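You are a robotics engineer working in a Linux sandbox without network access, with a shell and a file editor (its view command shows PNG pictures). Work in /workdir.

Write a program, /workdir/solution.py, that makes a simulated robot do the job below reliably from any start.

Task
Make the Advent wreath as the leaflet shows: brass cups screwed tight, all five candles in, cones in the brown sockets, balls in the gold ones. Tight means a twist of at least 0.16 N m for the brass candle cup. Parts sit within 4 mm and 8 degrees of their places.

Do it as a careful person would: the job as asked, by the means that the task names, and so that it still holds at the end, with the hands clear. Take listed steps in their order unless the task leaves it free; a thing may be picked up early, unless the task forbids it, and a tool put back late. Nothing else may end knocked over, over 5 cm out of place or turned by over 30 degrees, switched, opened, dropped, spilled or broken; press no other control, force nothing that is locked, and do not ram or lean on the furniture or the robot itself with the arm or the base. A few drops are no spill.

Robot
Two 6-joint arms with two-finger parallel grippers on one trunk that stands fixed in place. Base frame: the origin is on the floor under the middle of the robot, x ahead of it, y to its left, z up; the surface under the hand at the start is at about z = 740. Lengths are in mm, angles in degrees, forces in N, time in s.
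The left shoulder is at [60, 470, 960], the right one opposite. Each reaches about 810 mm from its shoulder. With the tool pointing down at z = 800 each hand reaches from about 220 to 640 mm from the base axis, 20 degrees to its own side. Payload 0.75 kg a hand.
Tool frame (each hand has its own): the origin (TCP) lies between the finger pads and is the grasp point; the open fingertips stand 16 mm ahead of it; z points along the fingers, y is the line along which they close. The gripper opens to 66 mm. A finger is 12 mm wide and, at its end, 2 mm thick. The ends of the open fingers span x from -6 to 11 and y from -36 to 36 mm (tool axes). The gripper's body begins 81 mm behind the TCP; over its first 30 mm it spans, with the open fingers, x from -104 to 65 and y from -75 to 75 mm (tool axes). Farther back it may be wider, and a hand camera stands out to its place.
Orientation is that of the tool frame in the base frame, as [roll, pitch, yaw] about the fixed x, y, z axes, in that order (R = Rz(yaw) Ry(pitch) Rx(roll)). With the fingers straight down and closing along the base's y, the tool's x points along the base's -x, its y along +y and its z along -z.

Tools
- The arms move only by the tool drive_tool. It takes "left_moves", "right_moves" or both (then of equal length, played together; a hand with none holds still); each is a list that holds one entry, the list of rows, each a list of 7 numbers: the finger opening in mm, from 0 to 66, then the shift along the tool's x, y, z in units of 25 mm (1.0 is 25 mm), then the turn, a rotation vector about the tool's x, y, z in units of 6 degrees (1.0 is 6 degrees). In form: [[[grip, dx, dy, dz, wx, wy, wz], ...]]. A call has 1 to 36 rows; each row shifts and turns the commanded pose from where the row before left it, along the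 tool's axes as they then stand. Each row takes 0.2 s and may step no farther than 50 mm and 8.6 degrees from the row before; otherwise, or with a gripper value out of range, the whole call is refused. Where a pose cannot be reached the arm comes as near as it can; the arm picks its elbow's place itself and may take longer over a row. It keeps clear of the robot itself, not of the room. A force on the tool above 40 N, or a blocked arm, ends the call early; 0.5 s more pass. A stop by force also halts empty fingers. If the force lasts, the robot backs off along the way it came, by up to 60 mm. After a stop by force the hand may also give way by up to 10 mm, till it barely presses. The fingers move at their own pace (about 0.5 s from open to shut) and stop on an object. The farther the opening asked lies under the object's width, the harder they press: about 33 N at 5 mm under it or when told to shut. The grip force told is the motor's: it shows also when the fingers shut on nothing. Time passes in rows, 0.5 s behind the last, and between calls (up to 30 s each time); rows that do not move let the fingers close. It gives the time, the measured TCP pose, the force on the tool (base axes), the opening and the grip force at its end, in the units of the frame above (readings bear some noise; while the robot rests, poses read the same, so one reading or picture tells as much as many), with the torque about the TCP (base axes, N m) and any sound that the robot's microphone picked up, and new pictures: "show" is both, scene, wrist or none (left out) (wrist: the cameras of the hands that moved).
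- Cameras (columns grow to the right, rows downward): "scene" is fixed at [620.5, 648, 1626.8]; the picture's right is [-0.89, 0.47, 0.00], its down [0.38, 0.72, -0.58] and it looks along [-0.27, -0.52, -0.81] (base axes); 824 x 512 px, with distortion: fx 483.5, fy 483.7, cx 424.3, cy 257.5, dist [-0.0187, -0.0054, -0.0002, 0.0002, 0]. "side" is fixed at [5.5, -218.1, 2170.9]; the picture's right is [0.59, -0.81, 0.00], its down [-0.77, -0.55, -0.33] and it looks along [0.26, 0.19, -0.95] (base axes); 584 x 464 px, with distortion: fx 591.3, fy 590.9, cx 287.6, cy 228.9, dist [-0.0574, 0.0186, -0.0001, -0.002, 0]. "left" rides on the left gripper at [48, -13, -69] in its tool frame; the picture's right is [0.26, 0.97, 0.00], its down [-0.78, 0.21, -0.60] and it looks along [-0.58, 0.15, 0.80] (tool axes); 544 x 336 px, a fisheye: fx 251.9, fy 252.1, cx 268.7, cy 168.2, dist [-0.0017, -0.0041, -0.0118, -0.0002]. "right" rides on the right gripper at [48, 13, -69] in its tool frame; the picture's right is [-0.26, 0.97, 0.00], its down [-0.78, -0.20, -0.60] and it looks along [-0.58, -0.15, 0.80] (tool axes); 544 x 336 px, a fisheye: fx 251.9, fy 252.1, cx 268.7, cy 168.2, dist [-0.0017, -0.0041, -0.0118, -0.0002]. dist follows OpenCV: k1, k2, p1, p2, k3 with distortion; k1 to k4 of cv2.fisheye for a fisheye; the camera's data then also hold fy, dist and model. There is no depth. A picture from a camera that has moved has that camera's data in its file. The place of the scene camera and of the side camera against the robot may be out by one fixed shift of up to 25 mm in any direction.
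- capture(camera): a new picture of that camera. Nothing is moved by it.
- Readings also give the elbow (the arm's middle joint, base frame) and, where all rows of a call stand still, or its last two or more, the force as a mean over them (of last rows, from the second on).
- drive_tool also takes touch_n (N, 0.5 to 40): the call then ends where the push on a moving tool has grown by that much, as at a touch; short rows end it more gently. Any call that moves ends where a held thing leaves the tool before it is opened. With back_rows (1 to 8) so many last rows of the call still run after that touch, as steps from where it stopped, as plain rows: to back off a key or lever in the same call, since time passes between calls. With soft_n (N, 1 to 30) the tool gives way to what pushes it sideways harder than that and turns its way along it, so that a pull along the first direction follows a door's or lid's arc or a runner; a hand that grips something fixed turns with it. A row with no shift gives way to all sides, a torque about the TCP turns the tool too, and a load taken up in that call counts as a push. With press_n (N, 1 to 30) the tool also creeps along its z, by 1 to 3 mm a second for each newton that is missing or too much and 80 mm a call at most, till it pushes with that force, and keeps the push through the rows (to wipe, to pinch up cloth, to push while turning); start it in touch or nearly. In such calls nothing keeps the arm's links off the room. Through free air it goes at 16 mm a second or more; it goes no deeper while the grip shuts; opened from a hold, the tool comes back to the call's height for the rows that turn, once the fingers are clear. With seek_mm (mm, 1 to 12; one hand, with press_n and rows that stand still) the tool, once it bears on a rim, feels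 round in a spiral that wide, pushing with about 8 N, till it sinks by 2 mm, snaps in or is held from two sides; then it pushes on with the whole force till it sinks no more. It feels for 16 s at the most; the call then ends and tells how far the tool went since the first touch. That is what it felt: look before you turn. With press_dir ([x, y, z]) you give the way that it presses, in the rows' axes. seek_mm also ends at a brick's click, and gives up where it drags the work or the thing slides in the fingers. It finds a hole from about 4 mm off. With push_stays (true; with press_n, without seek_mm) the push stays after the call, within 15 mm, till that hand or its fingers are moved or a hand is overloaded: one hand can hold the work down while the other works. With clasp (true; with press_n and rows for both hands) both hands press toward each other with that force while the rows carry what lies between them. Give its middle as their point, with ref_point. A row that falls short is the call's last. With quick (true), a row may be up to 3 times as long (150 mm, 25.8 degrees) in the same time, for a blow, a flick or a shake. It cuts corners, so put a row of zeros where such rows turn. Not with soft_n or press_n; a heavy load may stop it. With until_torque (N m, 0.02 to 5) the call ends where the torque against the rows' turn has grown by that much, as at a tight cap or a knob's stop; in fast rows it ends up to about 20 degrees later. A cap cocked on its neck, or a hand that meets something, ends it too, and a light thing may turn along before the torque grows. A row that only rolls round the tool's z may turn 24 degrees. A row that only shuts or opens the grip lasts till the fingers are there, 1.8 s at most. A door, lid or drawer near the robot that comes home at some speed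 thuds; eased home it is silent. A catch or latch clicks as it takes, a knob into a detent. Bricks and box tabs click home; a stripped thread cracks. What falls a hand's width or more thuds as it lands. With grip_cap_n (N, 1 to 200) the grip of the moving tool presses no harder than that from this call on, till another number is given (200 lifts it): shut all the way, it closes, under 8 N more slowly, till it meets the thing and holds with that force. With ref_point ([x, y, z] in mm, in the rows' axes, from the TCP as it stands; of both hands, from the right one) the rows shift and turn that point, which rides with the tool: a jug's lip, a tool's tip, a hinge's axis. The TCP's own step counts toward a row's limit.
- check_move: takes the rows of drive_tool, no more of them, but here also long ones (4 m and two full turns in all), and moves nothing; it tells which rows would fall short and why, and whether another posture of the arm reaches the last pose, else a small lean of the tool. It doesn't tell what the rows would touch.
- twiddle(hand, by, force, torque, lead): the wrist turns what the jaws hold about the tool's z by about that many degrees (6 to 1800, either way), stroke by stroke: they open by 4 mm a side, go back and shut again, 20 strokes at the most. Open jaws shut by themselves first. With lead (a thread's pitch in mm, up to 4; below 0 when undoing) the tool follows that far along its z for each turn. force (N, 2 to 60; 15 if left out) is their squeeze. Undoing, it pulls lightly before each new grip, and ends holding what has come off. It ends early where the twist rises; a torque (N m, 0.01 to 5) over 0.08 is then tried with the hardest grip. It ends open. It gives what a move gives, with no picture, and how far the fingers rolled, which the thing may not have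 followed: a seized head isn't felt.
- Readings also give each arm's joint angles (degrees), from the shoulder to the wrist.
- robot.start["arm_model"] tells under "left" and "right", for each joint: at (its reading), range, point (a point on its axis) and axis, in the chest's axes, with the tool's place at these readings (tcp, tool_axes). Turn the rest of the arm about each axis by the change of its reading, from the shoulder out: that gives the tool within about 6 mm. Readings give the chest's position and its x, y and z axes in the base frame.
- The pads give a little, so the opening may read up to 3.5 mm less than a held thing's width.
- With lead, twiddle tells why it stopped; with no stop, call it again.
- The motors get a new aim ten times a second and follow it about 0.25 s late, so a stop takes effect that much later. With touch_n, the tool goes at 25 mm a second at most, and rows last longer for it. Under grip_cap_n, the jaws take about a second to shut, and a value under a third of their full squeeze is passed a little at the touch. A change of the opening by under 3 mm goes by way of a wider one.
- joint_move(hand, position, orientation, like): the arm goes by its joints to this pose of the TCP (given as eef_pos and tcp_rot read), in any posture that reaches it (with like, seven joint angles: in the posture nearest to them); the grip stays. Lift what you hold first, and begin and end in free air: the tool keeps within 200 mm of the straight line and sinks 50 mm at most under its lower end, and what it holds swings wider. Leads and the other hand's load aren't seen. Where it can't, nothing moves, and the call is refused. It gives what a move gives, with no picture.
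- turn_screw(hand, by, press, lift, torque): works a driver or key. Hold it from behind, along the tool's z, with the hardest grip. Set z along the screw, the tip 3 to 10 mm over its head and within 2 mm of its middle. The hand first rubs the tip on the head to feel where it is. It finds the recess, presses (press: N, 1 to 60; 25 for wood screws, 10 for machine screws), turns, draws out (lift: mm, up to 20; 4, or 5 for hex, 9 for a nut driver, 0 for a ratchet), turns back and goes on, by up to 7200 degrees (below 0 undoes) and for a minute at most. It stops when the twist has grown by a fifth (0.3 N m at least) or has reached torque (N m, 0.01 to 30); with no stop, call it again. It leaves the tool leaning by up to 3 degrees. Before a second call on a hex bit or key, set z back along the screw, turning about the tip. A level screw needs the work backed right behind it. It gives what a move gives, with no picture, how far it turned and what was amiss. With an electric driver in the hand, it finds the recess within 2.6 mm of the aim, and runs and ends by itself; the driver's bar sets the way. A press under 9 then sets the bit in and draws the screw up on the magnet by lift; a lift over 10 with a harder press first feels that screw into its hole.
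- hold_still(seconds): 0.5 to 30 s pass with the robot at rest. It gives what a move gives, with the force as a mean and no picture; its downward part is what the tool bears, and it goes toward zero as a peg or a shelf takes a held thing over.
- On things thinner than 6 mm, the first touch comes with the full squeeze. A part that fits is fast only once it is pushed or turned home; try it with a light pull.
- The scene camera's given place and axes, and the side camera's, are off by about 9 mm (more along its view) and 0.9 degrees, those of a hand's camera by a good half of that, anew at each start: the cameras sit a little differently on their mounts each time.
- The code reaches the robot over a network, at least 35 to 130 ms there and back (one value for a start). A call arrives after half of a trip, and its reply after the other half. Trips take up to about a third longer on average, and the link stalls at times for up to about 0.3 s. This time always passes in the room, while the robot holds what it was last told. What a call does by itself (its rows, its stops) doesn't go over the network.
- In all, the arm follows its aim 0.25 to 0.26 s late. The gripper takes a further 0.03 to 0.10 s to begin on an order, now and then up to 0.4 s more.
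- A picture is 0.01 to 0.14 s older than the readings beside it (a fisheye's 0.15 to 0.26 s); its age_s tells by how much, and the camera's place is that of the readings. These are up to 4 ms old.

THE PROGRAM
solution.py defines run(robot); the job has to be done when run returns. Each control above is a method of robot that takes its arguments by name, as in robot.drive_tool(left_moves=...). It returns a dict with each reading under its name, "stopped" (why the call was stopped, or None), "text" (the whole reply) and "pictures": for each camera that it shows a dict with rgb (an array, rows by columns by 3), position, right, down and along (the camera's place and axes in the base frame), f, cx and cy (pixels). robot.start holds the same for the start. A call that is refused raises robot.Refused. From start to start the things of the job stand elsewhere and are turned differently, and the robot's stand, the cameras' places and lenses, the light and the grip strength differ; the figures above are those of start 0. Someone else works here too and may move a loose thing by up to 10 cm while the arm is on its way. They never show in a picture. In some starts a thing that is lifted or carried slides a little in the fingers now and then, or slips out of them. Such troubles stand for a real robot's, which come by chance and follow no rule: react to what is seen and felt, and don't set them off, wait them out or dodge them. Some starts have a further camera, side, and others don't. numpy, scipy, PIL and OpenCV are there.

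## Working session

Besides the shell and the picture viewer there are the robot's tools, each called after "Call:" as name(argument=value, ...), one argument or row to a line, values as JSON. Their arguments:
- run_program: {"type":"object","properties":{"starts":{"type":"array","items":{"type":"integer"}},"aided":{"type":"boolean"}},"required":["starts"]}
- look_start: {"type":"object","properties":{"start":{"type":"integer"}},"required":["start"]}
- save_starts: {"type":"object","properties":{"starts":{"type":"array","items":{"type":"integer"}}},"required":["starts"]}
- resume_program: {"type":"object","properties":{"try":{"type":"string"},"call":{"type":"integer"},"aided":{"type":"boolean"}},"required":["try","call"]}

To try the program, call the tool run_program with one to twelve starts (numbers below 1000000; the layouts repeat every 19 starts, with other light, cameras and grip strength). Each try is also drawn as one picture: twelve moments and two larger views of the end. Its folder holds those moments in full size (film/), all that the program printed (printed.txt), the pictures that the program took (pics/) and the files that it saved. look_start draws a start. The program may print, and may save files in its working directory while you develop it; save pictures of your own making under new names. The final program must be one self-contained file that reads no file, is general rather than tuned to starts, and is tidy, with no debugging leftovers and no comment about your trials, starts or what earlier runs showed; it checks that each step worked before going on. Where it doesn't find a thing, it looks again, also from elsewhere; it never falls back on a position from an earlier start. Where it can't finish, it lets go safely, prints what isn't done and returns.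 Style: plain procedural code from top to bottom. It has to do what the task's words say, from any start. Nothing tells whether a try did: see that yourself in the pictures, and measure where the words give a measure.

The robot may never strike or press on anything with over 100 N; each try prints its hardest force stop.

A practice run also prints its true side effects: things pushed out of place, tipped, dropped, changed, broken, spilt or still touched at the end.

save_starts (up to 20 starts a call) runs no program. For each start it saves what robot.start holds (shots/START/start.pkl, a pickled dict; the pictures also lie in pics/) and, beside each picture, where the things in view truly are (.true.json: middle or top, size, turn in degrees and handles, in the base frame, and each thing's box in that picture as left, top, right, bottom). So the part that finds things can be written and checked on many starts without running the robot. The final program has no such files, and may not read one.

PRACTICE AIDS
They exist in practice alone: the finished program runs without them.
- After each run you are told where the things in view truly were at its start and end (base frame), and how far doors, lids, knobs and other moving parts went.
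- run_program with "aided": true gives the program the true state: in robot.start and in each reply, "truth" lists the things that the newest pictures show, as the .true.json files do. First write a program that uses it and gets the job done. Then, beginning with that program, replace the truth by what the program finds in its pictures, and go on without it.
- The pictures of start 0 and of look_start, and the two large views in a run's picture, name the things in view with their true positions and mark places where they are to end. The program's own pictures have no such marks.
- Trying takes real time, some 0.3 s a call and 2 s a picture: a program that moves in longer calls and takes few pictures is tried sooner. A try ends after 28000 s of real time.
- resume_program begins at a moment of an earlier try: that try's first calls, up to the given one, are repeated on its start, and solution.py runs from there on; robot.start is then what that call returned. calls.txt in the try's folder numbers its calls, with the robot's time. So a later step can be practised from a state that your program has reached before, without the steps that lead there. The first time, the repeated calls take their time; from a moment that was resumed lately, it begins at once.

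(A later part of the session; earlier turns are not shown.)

Call:
run_program(
  starts=[400,401,402,403,404,405,406,407,408,409,410,411],
)

```text
start 400: the program ran to its end; ended at 1382 s after 1105 calls; force stops 0; side effects: none; picture: runs/032_start400/film.png
truly, at the start (base frame, mm): fir wreath ring middle [373.0, -17.0, 759.0], turned -90.0 degrees; red candle middle [514.0, -253.0, 821.0], turned -86.0 degrees; pine cone pick middle [456.0, 272.0, 775.0], turned -110.0 degrees; gold ball pick middle [258.0, 209.0, 774.0], turned -5.0 degrees; red candle middle [517.0, -309.0, 821.0], turned -86.0 degrees; pine cone pick middle [572.0, 395.0, 775.0], turned -78.0 degrees; gold ball pick middle [362.0, 184.0, 773.0], turned 106.0 degrees; red candle middle [521.0, -365.0, 821.0], turned -86.0 degrees; pine cone pick middle [587.0, 319.0, 775.0], turned -31.0 degrees; gold ball pick middle [234.0, 465.0, 774.0], turned 49.0 degrees; red candle middle [524.0, -421.0, 821.0], turned -86.0 degrees; pine cone pick middle [356.0, 427.0, 775.0], turned 16.0 degrees; gold ball pick middle [483.0, 196.0, 774.0], turned -138.0 degrees; white pillar candle middle [389.0, -481.0, 790.0], turned -91.0 degrees; brass candle cup middle [239.0, -235.0, 758.0], turned -5.0 degrees; brass candle cup middle [344.0, -350.0, 758.0], turned -170.0 degrees
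truly, at the end (base frame, mm): fir wreath ring middle [383.0, -13.0, 759.0], turned -87.0 degrees; red candle middle [301.0, -104.0, 850.0], turned -56.0 degrees; pine cone pick middle [266.0, 13.0, 795.0], turned 34.0 degrees; gold ball pick middle [266.0, -50.0, 793.0], turned 54.0 degrees; red candle middle [473.0, -95.0, 850.0], turned -93.0 degrees; pine cone pick middle [358.0, -133.0, 795.0], turned -177.0 degrees; gold ball pick middle [422.0, -129.0, 794.0], turned 125.0 degrees; red candle middle [292.0, 69.0, 850.0], turned -77.0 degrees; pine cone pick middle [502.0, -39.0, 795.0], turned -110.0 degrees; gold ball pick middle [346.0, 103.0, 793.0], turned 121.0 degrees; red candle middle [464.0, 77.0, 850.0], turned -55.0 degrees; pine cone pick middle [409.0, 108.0, 795.0], turned -142.0 degrees; gold ball pick middle [499.0, 24.0, 793.0], turned 164.0 degrees; white pillar candle middle [383.0, -13.0, 801.0], turned -35.0 degrees; brass candle cup middle [292.0, 69.0, 780.0], turned -143.0 degrees; brass candle cup middle [473.0, -95.0, 780.0], turned -125.0 degrees

start 401: the program ran to its end; ended at 1446 s after 1165 calls; force stops 0; side effects: none; picture: runs/032_start401/film.png
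truly, at the start (base frame, mm): fir wreath ring middle [426.0, -64.0, 759.0], turned -91.0 degrees; red candle middle [503.0, -277.0, 821.0], turned -85.0 degrees; pine cone pick middle [404.0, 160.0, 775.0], turned -141.0 degrees; gold ball pick middle [427.0, 407.0, 774.0], turned -91.0 degrees; red candle middle [508.0, -333.0, 821.0], turned -85.0 degrees; pine cone pick middle [536.0, 272.0, 775.0], turned -176.0 degrees; gold ball pick middle [571.0, 153.0, 773.0], turned 131.0 degrees; red candle middle [513.0, -389.0, 821.0], turned -85.0 degrees; pine cone pick middle [593.0, 298.0, 775.0], turned 10.0 degrees; gold ball pick middle [304.0, 212.0, 773.0], turned -105.0 degrees; red candle middle [518.0, -445.0, 821.0], turned -85.0 degrees; pine cone pick middle [506.0, 349.0, 775.0], turned 179.0 degrees; gold ball pick middle [491.0, 162.0, 774.0], turned -74.0 degrees; white pillar candle middle [667.0, -452.0, 790.0], turned -30.0 degrees; brass candle cup middle [342.0, -311.0, 758.0], turned -165.0 degrees; brass candle cup middle [356.0, -524.0, 758.0], turned 45.0 degrees
truly, at the end (base frame, mm): fir wreath ring middle [438.0, -65.0, 759.0], turned -74.0 degrees; red candle middle [379.0, -172.0, 850.0], turned -66.0 degrees; pine cone pick middle [562.0, -65.0, 795.0], turned 73.0 degrees; gold ball pick middle [333.0, -126.0, 793.0], turned 154.0 degrees; red candle middle [331.0, -6.0, 850.0], turned -73.0 degrees; pine cone pick middle [436.0, 55.0, 795.0], turned -64.0 degrees; gold ball pick middle [503.0, -171.0, 794.0], turned 86.0 degrees; red candle middle [545.0, -125.0, 850.0], turned -75.0 degrees; pine cone pick middle [440.0, -187.0, 795.0], turned -101.0 degrees; gold ball pick middle [377.0, 40.0, 793.0], turned 174.0 degrees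; red candle middle [498.0, 41.0, 850.0], turned -58.0 degrees; pine cone pick middle [318.0, -65.0, 795.0], turned -168.0 degrees; gold ball pick middle [541.0, -4.0, 793.0], turned -127.0 degrees; white pillar candle middle [439.0, -65.0, 801.0], turned 14.0 degrees; brass candle cup middle [379.0, -172.0, 780.0], turned -121.0 degrees; brass candle cup middle [332.0, -6.0, 780.0], turned 137.0 degrees

start 402: the program ran to its end; ended at 1696 s after 1348 calls; force stops 0; side effects: none; picture: runs/032_start402/film.png
truly, at the start (base frame, mm): fir wreath ring middle [426.0, -67.0, 759.0], turned -91.0 degrees; red candle middle [522.0, -272.0, 821.0], turned -88.0 degrees; pine cone pick middle [655.0, 313.0, 775.0], turned -60.0 degrees; gold ball pick middle [568.0, 160.0, 774.0], turned -44.0 degrees; red candle middle [524.0, -328.0, 821.0], turned -88.0 degrees; pine cone pick middle [464.0, 143.0, 775.0], turned 12.0 degrees; gold ball pick middle [293.0, 160.0, 773.0], turned -133.0 degrees; red candle middle [525.0, -384.0, 821.0], turned -88.0 degrees; pine cone pick middle [295.0, 450.0, 775.0], turned -17.0 degrees; gold ball pick middle [682.0, 238.0, 774.0], turned 5.0 degrees; red candle middle [527.0, -440.0, 821.0], turned -88.0 degrees; pine cone pick middle [578.0, 302.0, 775.0], turned -41.0 degrees; gold ball pick middle [275.0, 385.0, 774.0], turned 180.0 degrees; white pillar candle middle [610.0, -386.0, 790.0], turned 49.0 degrees; brass candle cup middle [347.0, -437.0, 758.0], turned -7.0 degrees; brass candle cup middle [417.0, -362.0, 758.0], turned -137.0 degrees
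truly, at the end (base frame, mm): fir wreath ring middle [434.0, -62.0, 759.0], turned -75.0 degrees; red candle middle [373.0, -168.0, 850.0], turned -98.0 degrees; pine cone pick middle [433.0, -186.0, 795.0], turned -139.0 degrees; gold ball pick middle [330.0, -124.0, 793.0], turned -47.0 degrees; red candle middle [328.0, -1.0, 850.0], turned -76.0 degrees; pine cone pick middle [312.0, -63.0, 795.0], turned 15.0 degrees; gold ball pick middle [495.0, -167.0, 793.0], turned 147.0 degrees; red candle middle [539.0, -123.0, 850.0], turned -108.0 degrees; pine cone pick middle [435.0, 62.0, 795.0], turned 30.0 degrees; gold ball pick middle [540.0, -1.0, 793.0], turned -15.0 degrees; red candle middle [495.0, 44.0, 850.0], turned -59.0 degrees; pine cone pick middle [556.0, -61.0, 795.0], turned -100.0 degrees; gold ball pick middle [371.0, 43.0, 794.0], turned -121.0 degrees; white pillar candle middle [433.0, -62.0, 801.0], turned 102.0 degrees; brass candle cup middle [373.0, -168.0, 780.0], turned 61.0 degrees; brass candle cup middle [328.0, -1.0, 780.0], turned -57.0 degrees
Trouble: a part slipped out of the right hand
Trouble: a part slipped out of the right hand
Trouble: a cup is not where it was thought to be

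start 403: the program ran to its end; ended at 1545 s after 1235 calls; force stops 0; side effects: none; picture: runs/032_start403/film.png
truly, at the start (base frame, mm): fir wreath ring middle [409.0, -50.0, 759.0], turned -88.0 degrees; red candle middle [516.0, -271.0, 821.0], turned -89.0 degrees; pine cone pick middle [628.0, 382.0, 775.0], turned -143.0 degrees; gold ball pick middle [345.0, 409.0, 774.0], turned -84.0 degrees; red candle middle [517.0, -327.0, 821.0], turned -89.0 degrees; pine cone pick middle [321.0, 180.0, 775.0], turned -87.0 degrees; gold ball pick middle [592.0, 208.0, 773.0], turned -127.0 degrees; red candle middle [518.0, -383.0, 821.0], turned -89.0 degrees; pine cone pick middle [228.0, 353.0, 775.0], turned 110.0 degrees; gold ball pick middle [650.0, 304.0, 774.0], turned -72.0 degrees; red candle middle [519.0, -439.0, 821.0], turned -89.0 degrees; pine cone pick middle [510.0, 168.0, 775.0], turned 1.0 degrees; gold ball pick middle [505.0, 240.0, 779.0], turned -90.0 degrees; white pillar candle middle [397.0, -422.0, 790.0], turned -47.0 degrees; brass candle cup middle [276.0, -478.0, 758.0], turned -30.0 degrees; brass candle cup middle [613.0, -323.0, 758.0], turned 150.0 degrees
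truly, at the end (base frame, mm): fir wreath ring middle [412.0, -49.0, 759.0], turned -82.0 degrees; red candle middle [338.0, -146.0, 850.0], turned -64.0 degrees; pine cone pick middle [531.0, -65.0, 795.0], turned 164.0 degrees; gold ball pick middle [364.0, 65.0, 794.0], turned 158.0 degrees; red candle middle [315.0, 25.0, 850.0], turned -73.0 degrees; pine cone pick middle [397.0, -172.0, 795.0], turned -54.0 degrees; gold ball pick middle [524.0, 0.0, 793.0], turned -177.0 degrees; red candle middle [509.0, -123.0, 850.0], turned -93.0 degrees; pine cone pick middle [427.0, 74.0, 795.0], turned -148.0 degrees; gold ball pick middle [459.0, -161.0, 793.0], turned -97.0 degrees; red candle middle [486.0, 48.0, 850.0], turned -55.0 degrees; pine cone pick middle [291.0, -33.0, 795.0], turned -16.0 degrees; gold ball pick middle [298.0, -95.0, 794.0], turned -161.0 degrees; white pillar candle middle [412.0, -49.0, 801.0], turned -6.0 degrees; brass candle cup middle [486.0, 48.0, 780.0], turned 127.0 degrees; brass candle cup middle [509.0, -123.0, 780.0], turned 171.0 degrees
Trouble: a part slipped out of the right hand
Trouble: a cup is not where it was thought to be

start 404: the program ran to its end; ended at 1440 s after 1101 calls; force stops 0; side effects: none; picture: runs/032_start404/film.png
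truly, at the start (base frame, mm): fir wreath ring middle [408.0, -99.0, 759.0], turned -93.0 degrees; red candle middle [523.0, -326.0, 821.0], turned -90.0 degrees; pine cone pick middle [522.0, 344.0, 775.0], turned -93.0 degrees; gold ball pick middle [453.0, 329.0, 774.0], turned -2.0 degrees; red candle middle [524.0, -382.0, 821.0], turned -90.0 degrees; pine cone pick middle [380.0, 110.0, 775.0], turned -4.0 degrees; gold ball pick middle [317.0, 132.0, 753.0], turned 64.0 degrees; red candle middle [524.0, -438.0, 821.0], turned -90.0 degrees; pine cone pick middle [339.0, 391.0, 775.0], turned 122.0 degrees; gold ball pick middle [602.0, 151.0, 774.0], turned 135.0 degrees; red candle middle [524.0, -494.0, 821.0], turned -90.0 degrees; pine cone pick middle [328.0, 330.0, 775.0], turned 87.0 degrees; gold ball pick middle [612.0, 260.0, 774.0], turned 6.0 degrees; white pillar candle middle [288.0, -610.0, 790.0], turned 62.0 degrees; brass candle cup middle [314.0, -317.0, 758.0], turned 107.0 degrees; brass candle cup middle [398.0, -604.0, 758.0], turned -92.0 degrees
truly, at the end (base frame, mm): fir wreath ring middle [411.0, -95.0, 759.0], turned -78.0 degrees; red candle middle [344.0, -198.0, 850.0], turned -64.0 degrees; pine cone pick middle [534.0, -102.0, 795.0], turned 172.0 degrees; gold ball pick middle [356.0, 12.0, 794.0], turned -101.0 degrees; red candle middle [308.0, -28.0, 850.0], turned -85.0 degrees; pine cone pick middle [405.0, -217.0, 795.0], turned 15.0 degrees; gold ball pick middle [468.0, -205.0, 793.0], turned 84.0 degrees; red candle middle [513.0, -161.0, 850.0], turned -105.0 degrees; pine cone pick middle [417.0, 27.0, 795.0], turned -6.0 degrees; gold ball pick middle [519.0, -39.0, 793.0], turned 44.0 degrees; red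 candle middle [476.0, 8.0, 850.0], turned -69.0 degrees; pine cone pick middle [290.0, -88.0, 795.0], turned -43.0 degrees; gold ball pick middle [303.0, -153.0, 794.0], turned -85.0 degrees; white pillar candle middle [410.0, -95.0, 801.0], turned 140.0 degrees; brass candle cup middle [477.0, 8.0, 780.0], turned 179.0 degrees; brass candle cup middle [308.0, -29.0, 780.0], turned 11.0 degrees

start 405: the program ran to its end; ended at 1430 s after 1096 calls; force stops 0; side effects: none; picture: runs/032_start405/film.png
truly, at the start (base frame, mm): fir wreath ring middle [352.0, -9.0, 759.0], turned -89.0 degrees; red candle middle [492.0, -261.0, 821.0], turned -98.0 degrees; pine cone pick middle [257.0, 513.0, 775.0], turned -157.0 degrees; gold ball pick middle [477.0, 511.0, 774.0], turned 92.0 degrees; red candle middle [484.0, -316.0, 821.0], turned -98.0 degrees; pine cone pick middle [344.0, 485.0, 775.0], turned 147.0 degrees; gold ball pick middle [292.0, 230.0, 773.0], turned -171.0 degrees; red candle middle [476.0, -372.0, 821.0], turned -98.0 degrees; pine cone pick middle [444.0, 186.0, 775.0], turned -91.0 degrees; gold ball pick middle [383.0, 194.0, 774.0], turned 31.0 degrees; red candle middle [469.0, -427.0, 821.0], turned -98.0 degrees; pine cone pick middle [597.0, 417.0, 775.0], turned 33.0 degrees; gold ball pick middle [481.0, 288.0, 774.0], turned -8.0 degrees; white pillar candle middle [366.0, -406.0, 790.0], turned -65.0 degrees; brass candle cup middle [393.0, -275.0, 758.0], turned -172.0 degrees; brass candle cup middle [216.0, -405.0, 758.0], turned -160.0 degrees
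truly, at the end (base frame, mm): fir wreath ring middle [363.0, -6.0, 759.0], turned -86.0 degrees; red candle middle [282.0, -98.0, 850.0], turned -65.0 degrees; pine cone pick middle [386.0, 113.0, 795.0], turned -155.0 degrees; gold ball pick middle [479.0, 33.0, 793.0], turned 88.0 degrees; red candle middle [454.0, -87.0, 850.0], turned -89.0 degrees; pine cone pick middle [243.0, 18.0, 795.0], turned 123.0 degrees; gold ball pick middle [325.0, 107.0, 793.0], turned -146.0 degrees; red candle middle [271.0, 74.0, 850.0], turned -71.0 degrees; pine cone pick middle [484.0, -28.0, 795.0], turned -12.0 degrees; gold ball pick middle [401.0, -122.0, 793.0], turned 22.0 degrees; red candle middle [443.0, 85.0, 850.0], turned -49.0 degrees; pine cone pick middle [339.0, -124.0, 795.0], turned 17.0 degrees; gold ball pick middle [249.0, -47.0, 793.0], turned -23.0 degrees; white pillar candle middle [363.0, -6.0, 801.0], turned -21.0 degrees; brass candle cup middle [454.0, -87.0, 780.0], turned -148.0 degrees; brass candle cup middle [443.0, 85.0, 780.0], turned -153.0 degrees

start 406: the program ran to its end; ended at 1482 s after 1189 calls; force stops 0; side effects: none; picture: runs/032_start406/film.png
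truly, at the start (base frame, mm): fir wreath ring middle [431.0, -3.0, 759.0], turned -93.0 degrees; red candle middle [577.0, -236.0, 821.0], turned -80.0 degrees; pine cone pick middle [344.0, 217.0, 775.0], turned 85.0 degrees; gold ball pick middle [400.0, 216.0, 774.0], turned 5.0 degrees; red candle middle [586.0, -291.0, 821.0], turned -80.0 degrees; pine cone pick middle [600.0, 302.0, 775.0], turned 155.0 degrees; gold ball pick middle [483.0, 451.0, 773.0], turned -145.0 degrees; red candle middle [595.0, -347.0, 821.0], turned -80.0 degrees; pine cone pick middle [294.0, 485.0, 775.0], turned -134.0 degrees; gold ball pick middle [408.0, 484.0, 774.0], turned 47.0 degrees; red candle middle [605.0, -402.0, 821.0], turned -80.0 degrees; pine cone pick middle [595.0, 228.0, 775.0], turned 84.0 degrees; gold ball pick middle [478.0, 221.0, 774.0], turned 94.0 degrees; white pillar candle middle [486.0, -379.0, 790.0], turned -51.0 degrees; brass candle cup middle [291.0, -236.0, 758.0], turned 42.0 degrees; brass candle cup middle [347.0, -419.0, 758.0], turned 145.0 degrees
truly, at the end (base frame, mm): fir wreath ring middle [416.0, 5.0, 759.0], turned -95.0 degrees; red candle middle [323.0, -73.0, 850.0], turned -49.0 degrees; pine cone pick middle [458.0, 120.0, 795.0], turned 41.0 degrees; gold ball pick middle [537.0, 25.0, 793.0], turned -62.0 degrees; red candle middle [494.0, -89.0, 850.0], turned -103.0 degrees; pine cone pick middle [529.0, -39.0, 795.0], turned 144.0 degrees; gold ball pick middle [296.0, -16.0, 793.0], turned 94.0 degrees; red candle middle [338.0, 99.0, 850.0], turned -45.0 degrees; pine cone pick middle [302.0, 47.0, 795.0], turned 103.0 degrees; gold ball pick middle [395.0, 125.0, 793.0], turned -32.0 degrees; red candle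 middle [510.0, 83.0, 850.0], turned -54.0 degrees; pine cone pick middle [372.0, -110.0, 795.0], turned 16.0 degrees; gold ball pick middle [437.0, -113.0, 794.0], turned 38.0 degrees; white pillar candle middle [416.0, 5.0, 801.0], turned -11.0 degrees; brass candle cup middle [510.0, 83.0, 780.0], turned 153.0 degrees; brass candle cup middle [338.0, 98.0, 780.0], turned 8.0 degrees

start 407: the program ran to its end; ended at 1459 s after 1151 calls; force stops 0; side effects: none; picture: runs/032_start407/film.png
truly, at the start (base frame, mm): fir wreath ring middle [377.0, -67.0, 759.0], turned -90.0 degrees; red candle middle [525.0, -271.0, 821.0], turned -90.0 degrees; pine cone pick middle [234.0, 389.0, 775.0], turned 148.0 degrees; gold ball pick middle [624.0, 426.0, 774.0], turned -113.0 degrees; red candle middle [525.0, -327.0, 821.0], turned -90.0 degrees; pine cone pick middle [458.0, 396.0, 775.0], turned -101.0 degrees; gold ball pick middle [534.0, 206.0, 773.0], turned -117.0 degrees; red candle middle [525.0, -383.0, 821.0], turned -90.0 degrees; pine cone pick middle [395.0, 421.0, 775.0], turned 50.0 degrees; gold ball pick middle [642.0, 155.0, 774.0], turned 179.0 degrees; red candle middle [525.0, -439.0, 821.0], turned -90.0 degrees; pine cone pick middle [384.0, 145.0, 775.0], turned 155.0 degrees; gold ball pick middle [688.0, 268.0, 774.0], turned -109.0 degrees; white pillar candle middle [251.0, -561.0, 790.0], turned 75.0 degrees; brass candle cup middle [426.0, -454.0, 758.0], turned 15.0 degrees; brass candle cup middle [326.0, -470.0, 758.0], turned -108.0 degrees
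truly, at the end (base frame, mm): fir wreath ring middle [386.0, -62.0, 759.0], turned -81.0 degrees; red candle middle [315.0, -161.0, 850.0], turned -65.0 degrees; pine cone pick middle [397.0, 60.0, 795.0], turned -134.0 degrees; gold ball pick middle [438.0, -174.0, 794.0], turned 178.0 degrees; red candle middle [286.0, 9.0, 850.0], turned -74.0 degrees; pine cone pick middle [507.0, -74.0, 795.0], turned 145.0 degrees; gold ball pick middle [334.0, 47.0, 793.0], turned -134.0 degrees; red candle middle [486.0, -133.0, 850.0], turned -109.0 degrees; pine cone pick middle [266.0, -50.0, 795.0], turned 65.0 degrees; gold ball pick middle [498.0, -12.0, 794.0], turned 160.0 degrees; red candle middle [457.0, 38.0, 850.0], turned -89.0 degrees; pine cone pick middle [374.0, -183.0, 795.0], turned -149.0 degrees; gold ball pick middle [275.0, -113.0, 793.0], turned -159.0 degrees; white pillar candle middle [386.0, -62.0, 801.0], turned 150.0 degrees; brass candle cup middle [485.0, -133.0, 780.0], turned 66.0 degrees; brass candle cup middle [457.0, 37.0, 780.0], turned 14.0 degrees
Trouble: a part slipped out of the right hand

start 408: the program ran to its end; ended at 1438 s after 1083 calls; force stops 0; side effects: none; picture: runs/032_start408/film.png
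truly, at the start (base frame, mm): fir wreath ring middle [398.0, -10.0, 759.0], turned -91.0 degrees; red candle middle [459.0, -242.0, 821.0], turned -94.0 degrees; pine cone pick middle [494.0, 189.0, 775.0], turned -68.0 degrees; gold ball pick middle [278.0, 249.0, 774.0], turned 14.0 degrees; red candle middle [455.0, -298.0, 821.0], turned -94.0 degrees; pine cone pick middle [257.0, 398.0, 775.0], turned -135.0 degrees; gold ball pick middle [427.0, 213.0, 773.0], turned 60.0 degrees; red candle middle [451.0, -354.0, 821.0], turned -94.0 degrees; pine cone pick middle [338.0, 232.0, 775.0], turned 34.0 degrees; gold ball pick middle [462.0, 416.0, 774.0], turned -97.0 degrees; red candle middle [448.0, -410.0, 821.0], turned -94.0 degrees; pine cone pick middle [599.0, 395.0, 775.0], turned 31.0 degrees; gold ball pick middle [496.0, 303.0, 774.0], turned 116.0 degrees; white pillar candle middle [223.0, -459.0, 790.0], turned 106.0 degrees; brass candle cup middle [367.0, -366.0, 758.0], turned 120.0 degrees; brass candle cup middle [331.0, -510.0, 758.0], turned -84.0 degrees
truly, at the end (base frame, mm): fir wreath ring middle [410.0, -8.0, 759.0], turned -95.0 degrees; red candle middle [316.0, -86.0, 850.0], turned -69.0 degrees; pine cone pick middle [366.0, -121.0, 795.0], turned 173.0 degrees; gold ball pick middle [390.0, 112.0, 793.0], turned -122.0 degrees; red candle middle [487.0, -103.0, 850.0], turned -93.0 degrees; pine cone pick middle [296.0, 35.0, 795.0], turned -73.0 degrees; gold ball pick middle [430.0, -129.0, 793.0], turned -35.0 degrees; red candle middle [332.0, 86.0, 850.0], turned -76.0 degrees; pine cone pick middle [455.0, 106.0, 795.0], turned 121.0 degrees; gold ball pick middle [531.0, 12.0, 794.0], turned -73.0 degrees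; red candle middle [504.0, 70.0, 850.0], turned -55.0 degrees; pine cone pick middle [524.0, -51.0, 795.0], turned 26.0 degrees; gold ball pick middle [290.0, -29.0, 794.0], turned 28.0 degrees; white pillar candle middle [410.0, -8.0, 801.0], turned 17.0 degrees; brass candle cup middle [332.0, 86.0, 780.0], turned -88.0 degrees; brass candle cup middle [504.0, 70.0, 780.0], turned -122.0 degrees

start 409: the program ran to its end; ended at 1330 s after 1040 calls; force stops 0; side effects: none; picture: runs/032_start409/film.png
truly, at the start (base frame, mm): fir wreath ring middle [355.0, -9.0, 759.0], turned -90.0 degrees; red candle middle [502.0, -232.0, 821.0], turned -79.0 degrees; pine cone pick middle [540.0, 200.0, 775.0], turned -126.0 degrees; gold ball pick middle [243.0, 270.0, 779.0], turned -85.0 degrees; red candle middle [513.0, -287.0, 821.0], turned -79.0 degrees; pine cone pick middle [321.0, 472.0, 775.0], turned -119.0 degrees; gold ball pick middle [272.0, 189.0, 773.0], turned 86.0 degrees; red candle middle [523.0, -342.0, 821.0], turned -79.0 degrees; pine cone pick middle [387.0, 396.0, 775.0], turned -20.0 degrees; gold ball pick middle [453.0, 204.0, 774.0], turned -12.0 degrees; red candle middle [533.0, -397.0, 821.0], turned -79.0 degrees; pine cone pick middle [530.0, 302.0, 775.0], turned -154.0 degrees; gold ball pick middle [513.0, 439.0, 774.0], turned -112.0 degrees; white pillar candle middle [206.0, -407.0, 790.0], turned -9.0 degrees; brass candle cup middle [242.0, -242.0, 758.0], turned -102.0 degrees; brass candle cup middle [308.0, -446.0, 758.0], turned 152.0 degrees
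truly, at the end (base frame, mm): fir wreath ring middle [361.0, -6.0, 759.0], turned -93.0 degrees; red candle middle [271.0, -88.0, 850.0], turned -47.0 degrees; pine cone pick middle [479.0, -42.0, 795.0], turned 171.0 degrees; gold ball pick middle [337.0, 114.0, 794.0], turned -3.0 degrees; red candle middle [443.0, -96.0, 850.0], turned -88.0 degrees; pine cone pick middle [400.0, 109.0, 795.0], turned 136.0 degrees; gold ball pick middle [387.0, -127.0, 794.0], turned 16.0 degrees; red candle middle [279.0, 84.0, 850.0], turned -71.0 degrees; pine cone pick middle [247.0, 32.0, 795.0], turned 143.0 degrees; gold ball pick middle [482.0, 19.0, 794.0], turned -71.0 degrees; red candle middle [451.0, 76.0, 850.0], turned -50.0 degrees; pine cone pick middle [325.0, -123.0, 795.0], turned 116.0 degrees; gold ball pick middle [242.0, -34.0, 793.0], turned 124.0 degrees; white pillar candle middle [361.0, -5.0, 801.0], turned 56.0 degrees; brass candle cup middle [452.0, 76.0, 780.0], turned -174.0 degrees; brass candle cup middle [279.0, 84.0, 780.0], turned 65.0 degrees
Trouble: a cup is not where it was thought to be

start 410: the program ran to its end; ended at 1420 s after 1071 calls; force stops 0; side effects: none; picture: runs/032_start410/film.png
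truly, at the start (base frame, mm): fir wreath ring middle [364.0, -113.0, 759.0], turned -88.0 degrees; red candle middle [472.0, -328.0, 821.0], turned -89.0 degrees; pine cone pick middle [200.0, 88.0, 775.0], turned -107.0 degrees; gold ball pick middle [352.0, 100.0, 774.0], turned -136.0 degrees; red candle middle [473.0, -384.0, 821.0], turned -89.0 degrees; pine cone pick middle [340.0, 371.0, 775.0], turned 152.0 degrees; gold ball pick middle [578.0, 292.0, 773.0], turned -11.0 degrees; red candle middle [474.0, -440.0, 821.0], turned -89.0 degrees; pine cone pick middle [372.0, 300.0, 775.0], turned 102.0 degrees; gold ball pick middle [502.0, 325.0, 774.0], turned -88.0 degrees; red candle middle [476.0, -496.0, 821.0], turned -89.0 degrees; pine cone pick middle [451.0, 261.0, 781.0], turned -89.0 degrees; gold ball pick middle [553.0, 174.0, 774.0], turned -24.0 degrees; white pillar candle middle [371.0, -494.0, 790.0], turned -132.0 degrees; brass candle cup middle [592.0, -481.0, 758.0], turned 70.0 degrees; brass candle cup middle [291.0, -359.0, 758.0], turned -87.0 degrees
truly, at the end (base frame, mm): fir wreath ring middle [362.0, -112.0, 759.0], turned -85.0 degrees; red candle middle [283.0, -206.0, 850.0], turned -59.0 degrees; pine cone pick middle [340.0, -232.0, 795.0], turned -173.0 degrees; gold ball pick middle [403.0, -227.0, 793.0], turned -119.0 degrees; red candle middle [455.0, -192.0, 850.0], turned -111.0 degrees; pine cone pick middle [482.0, -134.0, 795.0], turned 173.0 degrees; gold ball pick middle [248.0, -154.0, 794.0], turned -49.0 degrees; red candle middle [269.0, -33.0, 850.0], turned -73.0 degrees; pine cone pick middle [242.0, -90.0, 795.0], turned 87.0 degrees; gold ball pick middle [321.0, 3.0, 793.0], turned -86.0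 degrees; red candle middle [441.0, -19.0, 850.0], turned -81.0 degrees; pine cone pick middle [386.0, 6.0, 795.0], turned 35.0 degrees; gold ball pick middle [479.0, -71.0, 793.0], turned -29.0 degrees; white pillar candle middle [362.0, -113.0, 801.0], turned -78.0 degrees; brass candle cup middle [269.0, -33.0, 780.0], turned 131.0 degrees; brass candle cup middle [455.0, -191.0, 780.0], turned -96.0 degrees

start 411: the program ran to its end; ended at 1626 s after 1227 calls; force stops 0; side effects: none; picture: runs/032_start411/film.png
truly, at the start (base frame, mm): fir wreath ring middle [435.0, -65.0, 759.0], turned -88.0 degrees; red candle middle [525.0, -320.0, 821.0], turned -85.0 degrees; pine cone pick middle [590.0, 358.0, 775.0], turned -74.0 degrees; gold ball pick middle [270.0, 138.0, 774.0], turned 172.0 degrees; red candle middle [530.0, -376.0, 821.0], turned -85.0 degrees; pine cone pick middle [381.0, 426.0, 775.0], turned 40.0 degrees; gold ball pick middle [530.0, 144.0, 773.0], turned 170.0 degrees; red candle middle [534.0, -432.0, 821.0], turned -85.0 degrees; pine cone pick middle [649.0, 250.0, 775.0], turned 12.0 degrees; gold ball pick middle [301.0, 421.0, 774.0], turned -14.0 degrees; red candle middle [539.0, -488.0, 821.0], turned -85.0 degrees; pine cone pick middle [653.0, 327.0, 775.0], turned -136.0 degrees; gold ball pick middle [353.0, 161.0, 774.0], turned -138.0 degrees; white pillar candle middle [302.0, -492.0, 790.0], turned 26.0 degrees; brass candle cup middle [428.0, -455.0, 758.0], turned -61.0 degrees; brass candle cup middle [395.0, -282.0, 758.0], turned -84.0 degrees
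truly, at the end (base frame, mm): fir wreath ring middle [438.0, -63.0, 759.0], turned -71.0 degrees; red candle middle [384.0, -173.0, 850.0], turned -61.0 degrees; pine cone pick middle [446.0, -185.0, 795.0], turned -82.0 degrees; gold ball pick middle [505.0, -162.0, 793.0], turned 136.0 degrees; red candle middle [328.0, -9.0, 850.0], turned -84.0 degrees; pine cone pick middle [430.0, 58.0, 795.0], turned 75.0 degrees; gold ball pick middle [537.0, 7.0, 793.0], turned -169.0 degrees; red candle middle [547.0, -117.0, 850.0], turned -85.0 degrees; pine cone pick middle [559.0, -52.0, 795.0], turned -17.0 degrees; gold ball pick middle [371.0, 38.0, 794.0], turned 17.0 degrees; red candle middle [492.0, 46.0, 850.0], turned -54.0 degrees; pine cone pick middle [316.0, -71.0, 795.0], turned 174.0 degrees; gold ball pick middle [336.0, -133.0, 794.0], turned -94.0 degrees; white pillar candle middle [438.0, -62.0, 801.0], turned 77.0 degrees; brass candle cup middle [384.0, -172.0, 780.0], turned 54.0 degrees; brass candle cup middle [328.0, -9.0, 780.0], turned -28.0 degrees
Trouble: the right hand cannot reach [ 750. -339.  780.]
```

View /workdir/runs/032_start402/film.png

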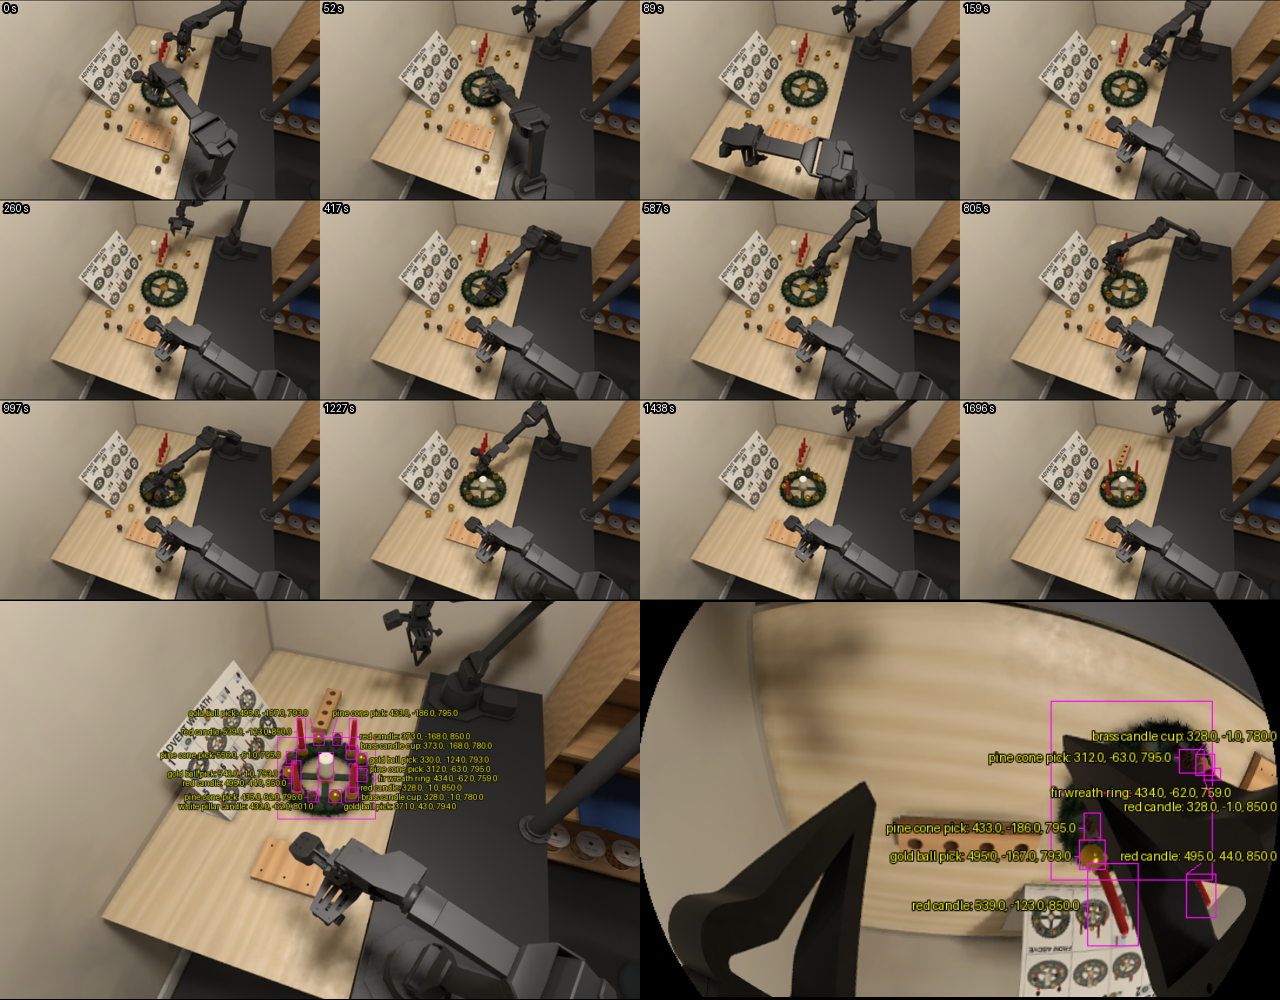

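```bash
cd /workdir; cp solution.py solution_032.py; ls runs/032_start411 runs/032_start411/film; ls runs/032_start411/pics | wc -l; head -c 1500 runs/032_start411/calls.txt
```

```text
runs/032_start411:
calls.txt
film
film.png
pics
printed.txt
solution.py

runs/032_start411/film:
00_0s.png
01_51s.png
02_90s.png
03_161s.png
04_256s.png
05_366s.png
06_575s.png
07_777s.png
08_956s.png
09_1181s.png
10_1386s.png
11_1626s.png
470
1 0.9 s joint_move
2 1.7 s joint_move
3 4.4 s drive_tool
4 6.4 s drive_tool
5 7.6 s drive_tool
6 7.7 s capture
7 9.2 s drive_tool
8 10.3 s drive_tool
9 10.4 s capture
10 13.6 s drive_tool
11 14.7 s drive_tool
12 14.8 s capture
13 17.2 s drive_tool
14 18.3 s drive_tool
15 18.4 s capture
16 20.8 s drive_tool
17 21.8 s drive_tool
18 22.0 s capture
19 24.3 s drive_tool
20 25.4 s drive_tool
21 25.5 s capture
22 27.8 s drive_tool
23 29.1 s drive_tool
24 29.2 s capture
25 32.3 s drive_tool
26 33.3 s drive_tool
27 33.5 s capture
28 35.7 s drive_tool
29 36.7 s drive_tool
30 36.8 s capture
31 39.0 s drive_tool
32 42.5 s drive_tool
33 43.5 s drive_tool
34 43.6 s capture
35 45.3 s drive_tool
36 46.4 s drive_tool
37 46.5 s capture
38 49.6 s drive_tool
39 50.7 s drive_tool
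40 50.8 s capture
41 52.9 s drive_tool
42 54.1 s drive_tool
43 54.2 s capture
44 56.5 s drive_tool
45 57.6 s drive_tool
46 57.7 s capture
47 60.0 s drive_tool
48 61.0 s drive_tool
49 61.2 s capture
50 63.4 s drive_tool
51 64.5 s drive_tool
52 64.7 s capture
53 67.8 s drive_tool
54 69.0 s drive_tool
55 69.1 s capture
56 71.6 s drive_tool
57 72.6 s drive_tool
58 72.8 s capture
59 76.2 s drive_tool
60 79.4 s drive_tool
61 80.5 s drive_tool
62 80.6 s capture
63 82.5 s drive_tool
64 83.5 s drive_tool
65 83.7 s capture
66 85.5 s drive_tool
67 86.6 s drive_tool
68 86.7 s capture
69 90.4 s drive_tool
70 91.5 s drive_tool
71 91.6 s capture
72 95.3 s drive_tool
73 96.3 s drive_tool
74 96.5 s capture
75 99.3 s drive_tool
76 100.4 s
```

```bash
mkdir -p /workdir/chk; cd /workdir/chk; cat > m.py <<'EOF'
import numpy as np, sys
def check(name, ring, yaw, pts):
    kinds = ["candle","cone","ball"]*4+["pillar","cup","cup"]
    pts = np.array(pts,float).reshape(-1,2); ring=np.array(ring,float)
    out={}
    for k,p in zip(kinds,pts):
        if k=="pillar": d=np.linalg.norm(p-ring)
        else:
            a0={"cone":-15,"ball":15,"candle":45,"cup":45}[k]
            a=np.radians(yaw+a0+90*np.arange(4))
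            d=np.linalg.norm(ring+122*np.c_[np.cos(a),np.sin(a)]-p,axis=1).min()
        out[k]=max(out.get(k,0),d)
    print(name,{k:round(v,1) for k,v in out.items()})
for line in open(sys.argv[1]):
    v=[float(x) for x in line.split()]
    check(int(v[0]),v[1:3],v[3],v[4:])
EOF
cat > r32.txt <<'EOF'
400 383 -13 -87 301 -104 266 13 266 -50 473 -95 358 -133 422 -129 292 69 502 -39 346 103 464 77 409 108 499 24 383 -13 292 69 473 -95
401 438 -65 -74 379 -172 562 -65 333 -126 331 -6 436 55 503 -171 545 -125 440 -187 377 40 498 41 318 -65 541 -4 439 -65 379 -172 332 -6
402 434 -62 -75 373 -168 433 -186 330 -124 328 -1 312 -63 495 -167 539 -123 435 62 540 -1 495 44 556 -61 371 43 433 -62 373 -168 328 -1
403 412 -49 -82 338 -146 531 -65 364 65 315 25 397 -172 524 0 509 -123 427 74 459 -161 486 48 291 -33 298 -95 412 -49 486 48 509 -123
404 411 -95 -78 344 -198 534 -102 356 12 308 -28 405 -217 468 -205 513 -161 417 27 519 -39 476 8 290 -88 303 -153 410 -95 477 8 308 -29
405 363 -6 -86 282 -98 386 113 479 33 454 -87 243 18 325 107 271 74 484 -28 401 -122 443 85 339 -124 249 -47 363 -6 454 -87 443 85
406 416 5 -95 323 -73 458 120 537 25 494 -89 529 -39 296 -16 338 99 302 47 395 125 510 83 372 -110 437 -113 416 5 510 83 338 98
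407 386 -62 -81 315 -161 397 60 438 -174 286 9 507 -74 334 47 486 -133 266 -50 498 -12 457 38 374 -183 275 -113 386 -62 485 -133 457 37
408 410 -8 -95 316 -86 366 -121 390 112 487 -103 296 35 430 -129 332 86 455 106 531 12 504 70 524 -51 290 -29 410 -8 332 86 504 70
409 361 -6 -93 271 -88 479 -42 337 114 443 -96 400 109 387 -127 279 84 247 32 482 19 451 76 325 -123 242 -34 361 -5 452 76 279 84
410 362 -112 -85 283 -206 340 -232 403 -227 455 -192 482 -134 248 -154 269 -33 242 -90 321 3 441 -19 386 6 479 -71 362 -113 269 -33 455 -191
411 438 -63 -71 384 -173 446 -185 505 -162 328 -9 430 58 537 7 547 -117 559 -52 371 38 492 46 316 -71 336 -133 438 -62 384 -172 328 -9
EOF
python3 m.py r32.txt
```

```text
400 {'candle': np.float64(0.9), 'cone': np.float64(2.4), 'ball': np.float64(1.3), 'pillar': 0, 'cup': np.float64(0.8)}
401 {'candle': np.float64(1.1), 'cone': np.float64(2.9), 'ball': np.float64(2.6), 'pillar': np.float64(1.0), 'cup': np.float64(0.7)}
402 {'candle': np.float64(0.7), 'cone': np.float64(2.2), 'ball': np.float64(2.1), 'pillar': np.float64(1.0), 'cup': np.float64(0.3)}
403 {'candle': np.float64(0.7), 'cone': np.float64(2.4), 'ball': np.float64(2.4), 'pillar': 0, 'cup': np.float64(0.7)}
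404 {'candle': np.float64(1.6), 'cone': np.float64(1.3), 'ball': np.float64(2.7), 'pillar': np.float64(1.0), 'cup': np.float64(0.8)}
405 {'candle': np.float64(1.4), 'cone': np.float64(1.9), 'ball': np.float64(2.9), 'pillar': 0, 'cup': np.float64(1.4)}
406 {'candle': np.float64(0.7), 'cone': np.float64(2.8), 'ball': np.float64(2.2), 'pillar': 0, 'cup': np.float64(0.7)}
407 {'candle': np.float64(1.5), 'cone': np.float64(1.9), 'ball': np.float64(3.4), 'pillar': 0, 'cup': np.float64(0.8)}
408 {'candle': np.float64(2.1), 'cone': np.float64(3.3), 'ball': np.float64(1.5), 'pillar': 0, 'cup': np.float64(0.7)}
409 {'candle': np.float64(0.8), 'cone': np.float64(2.6), 'ball': np.float64(2.7), 'pillar': np.float64(1.0), 'cup': np.float64(0.8)}
410 {'candle': np.float64(1.6), 'cone': np.float64(3.5), 'ball': np.float64(2.5), 'pillar': np.float64(1.0), 'cup': np.float64(0.7)}
411 {'candle': np.float64(0.8), 'cone': np.float64(2.6), 'ball': np.float64(2.8), 'pillar': np.float64(1.0), 'cup': np.float64(0.8)}
```

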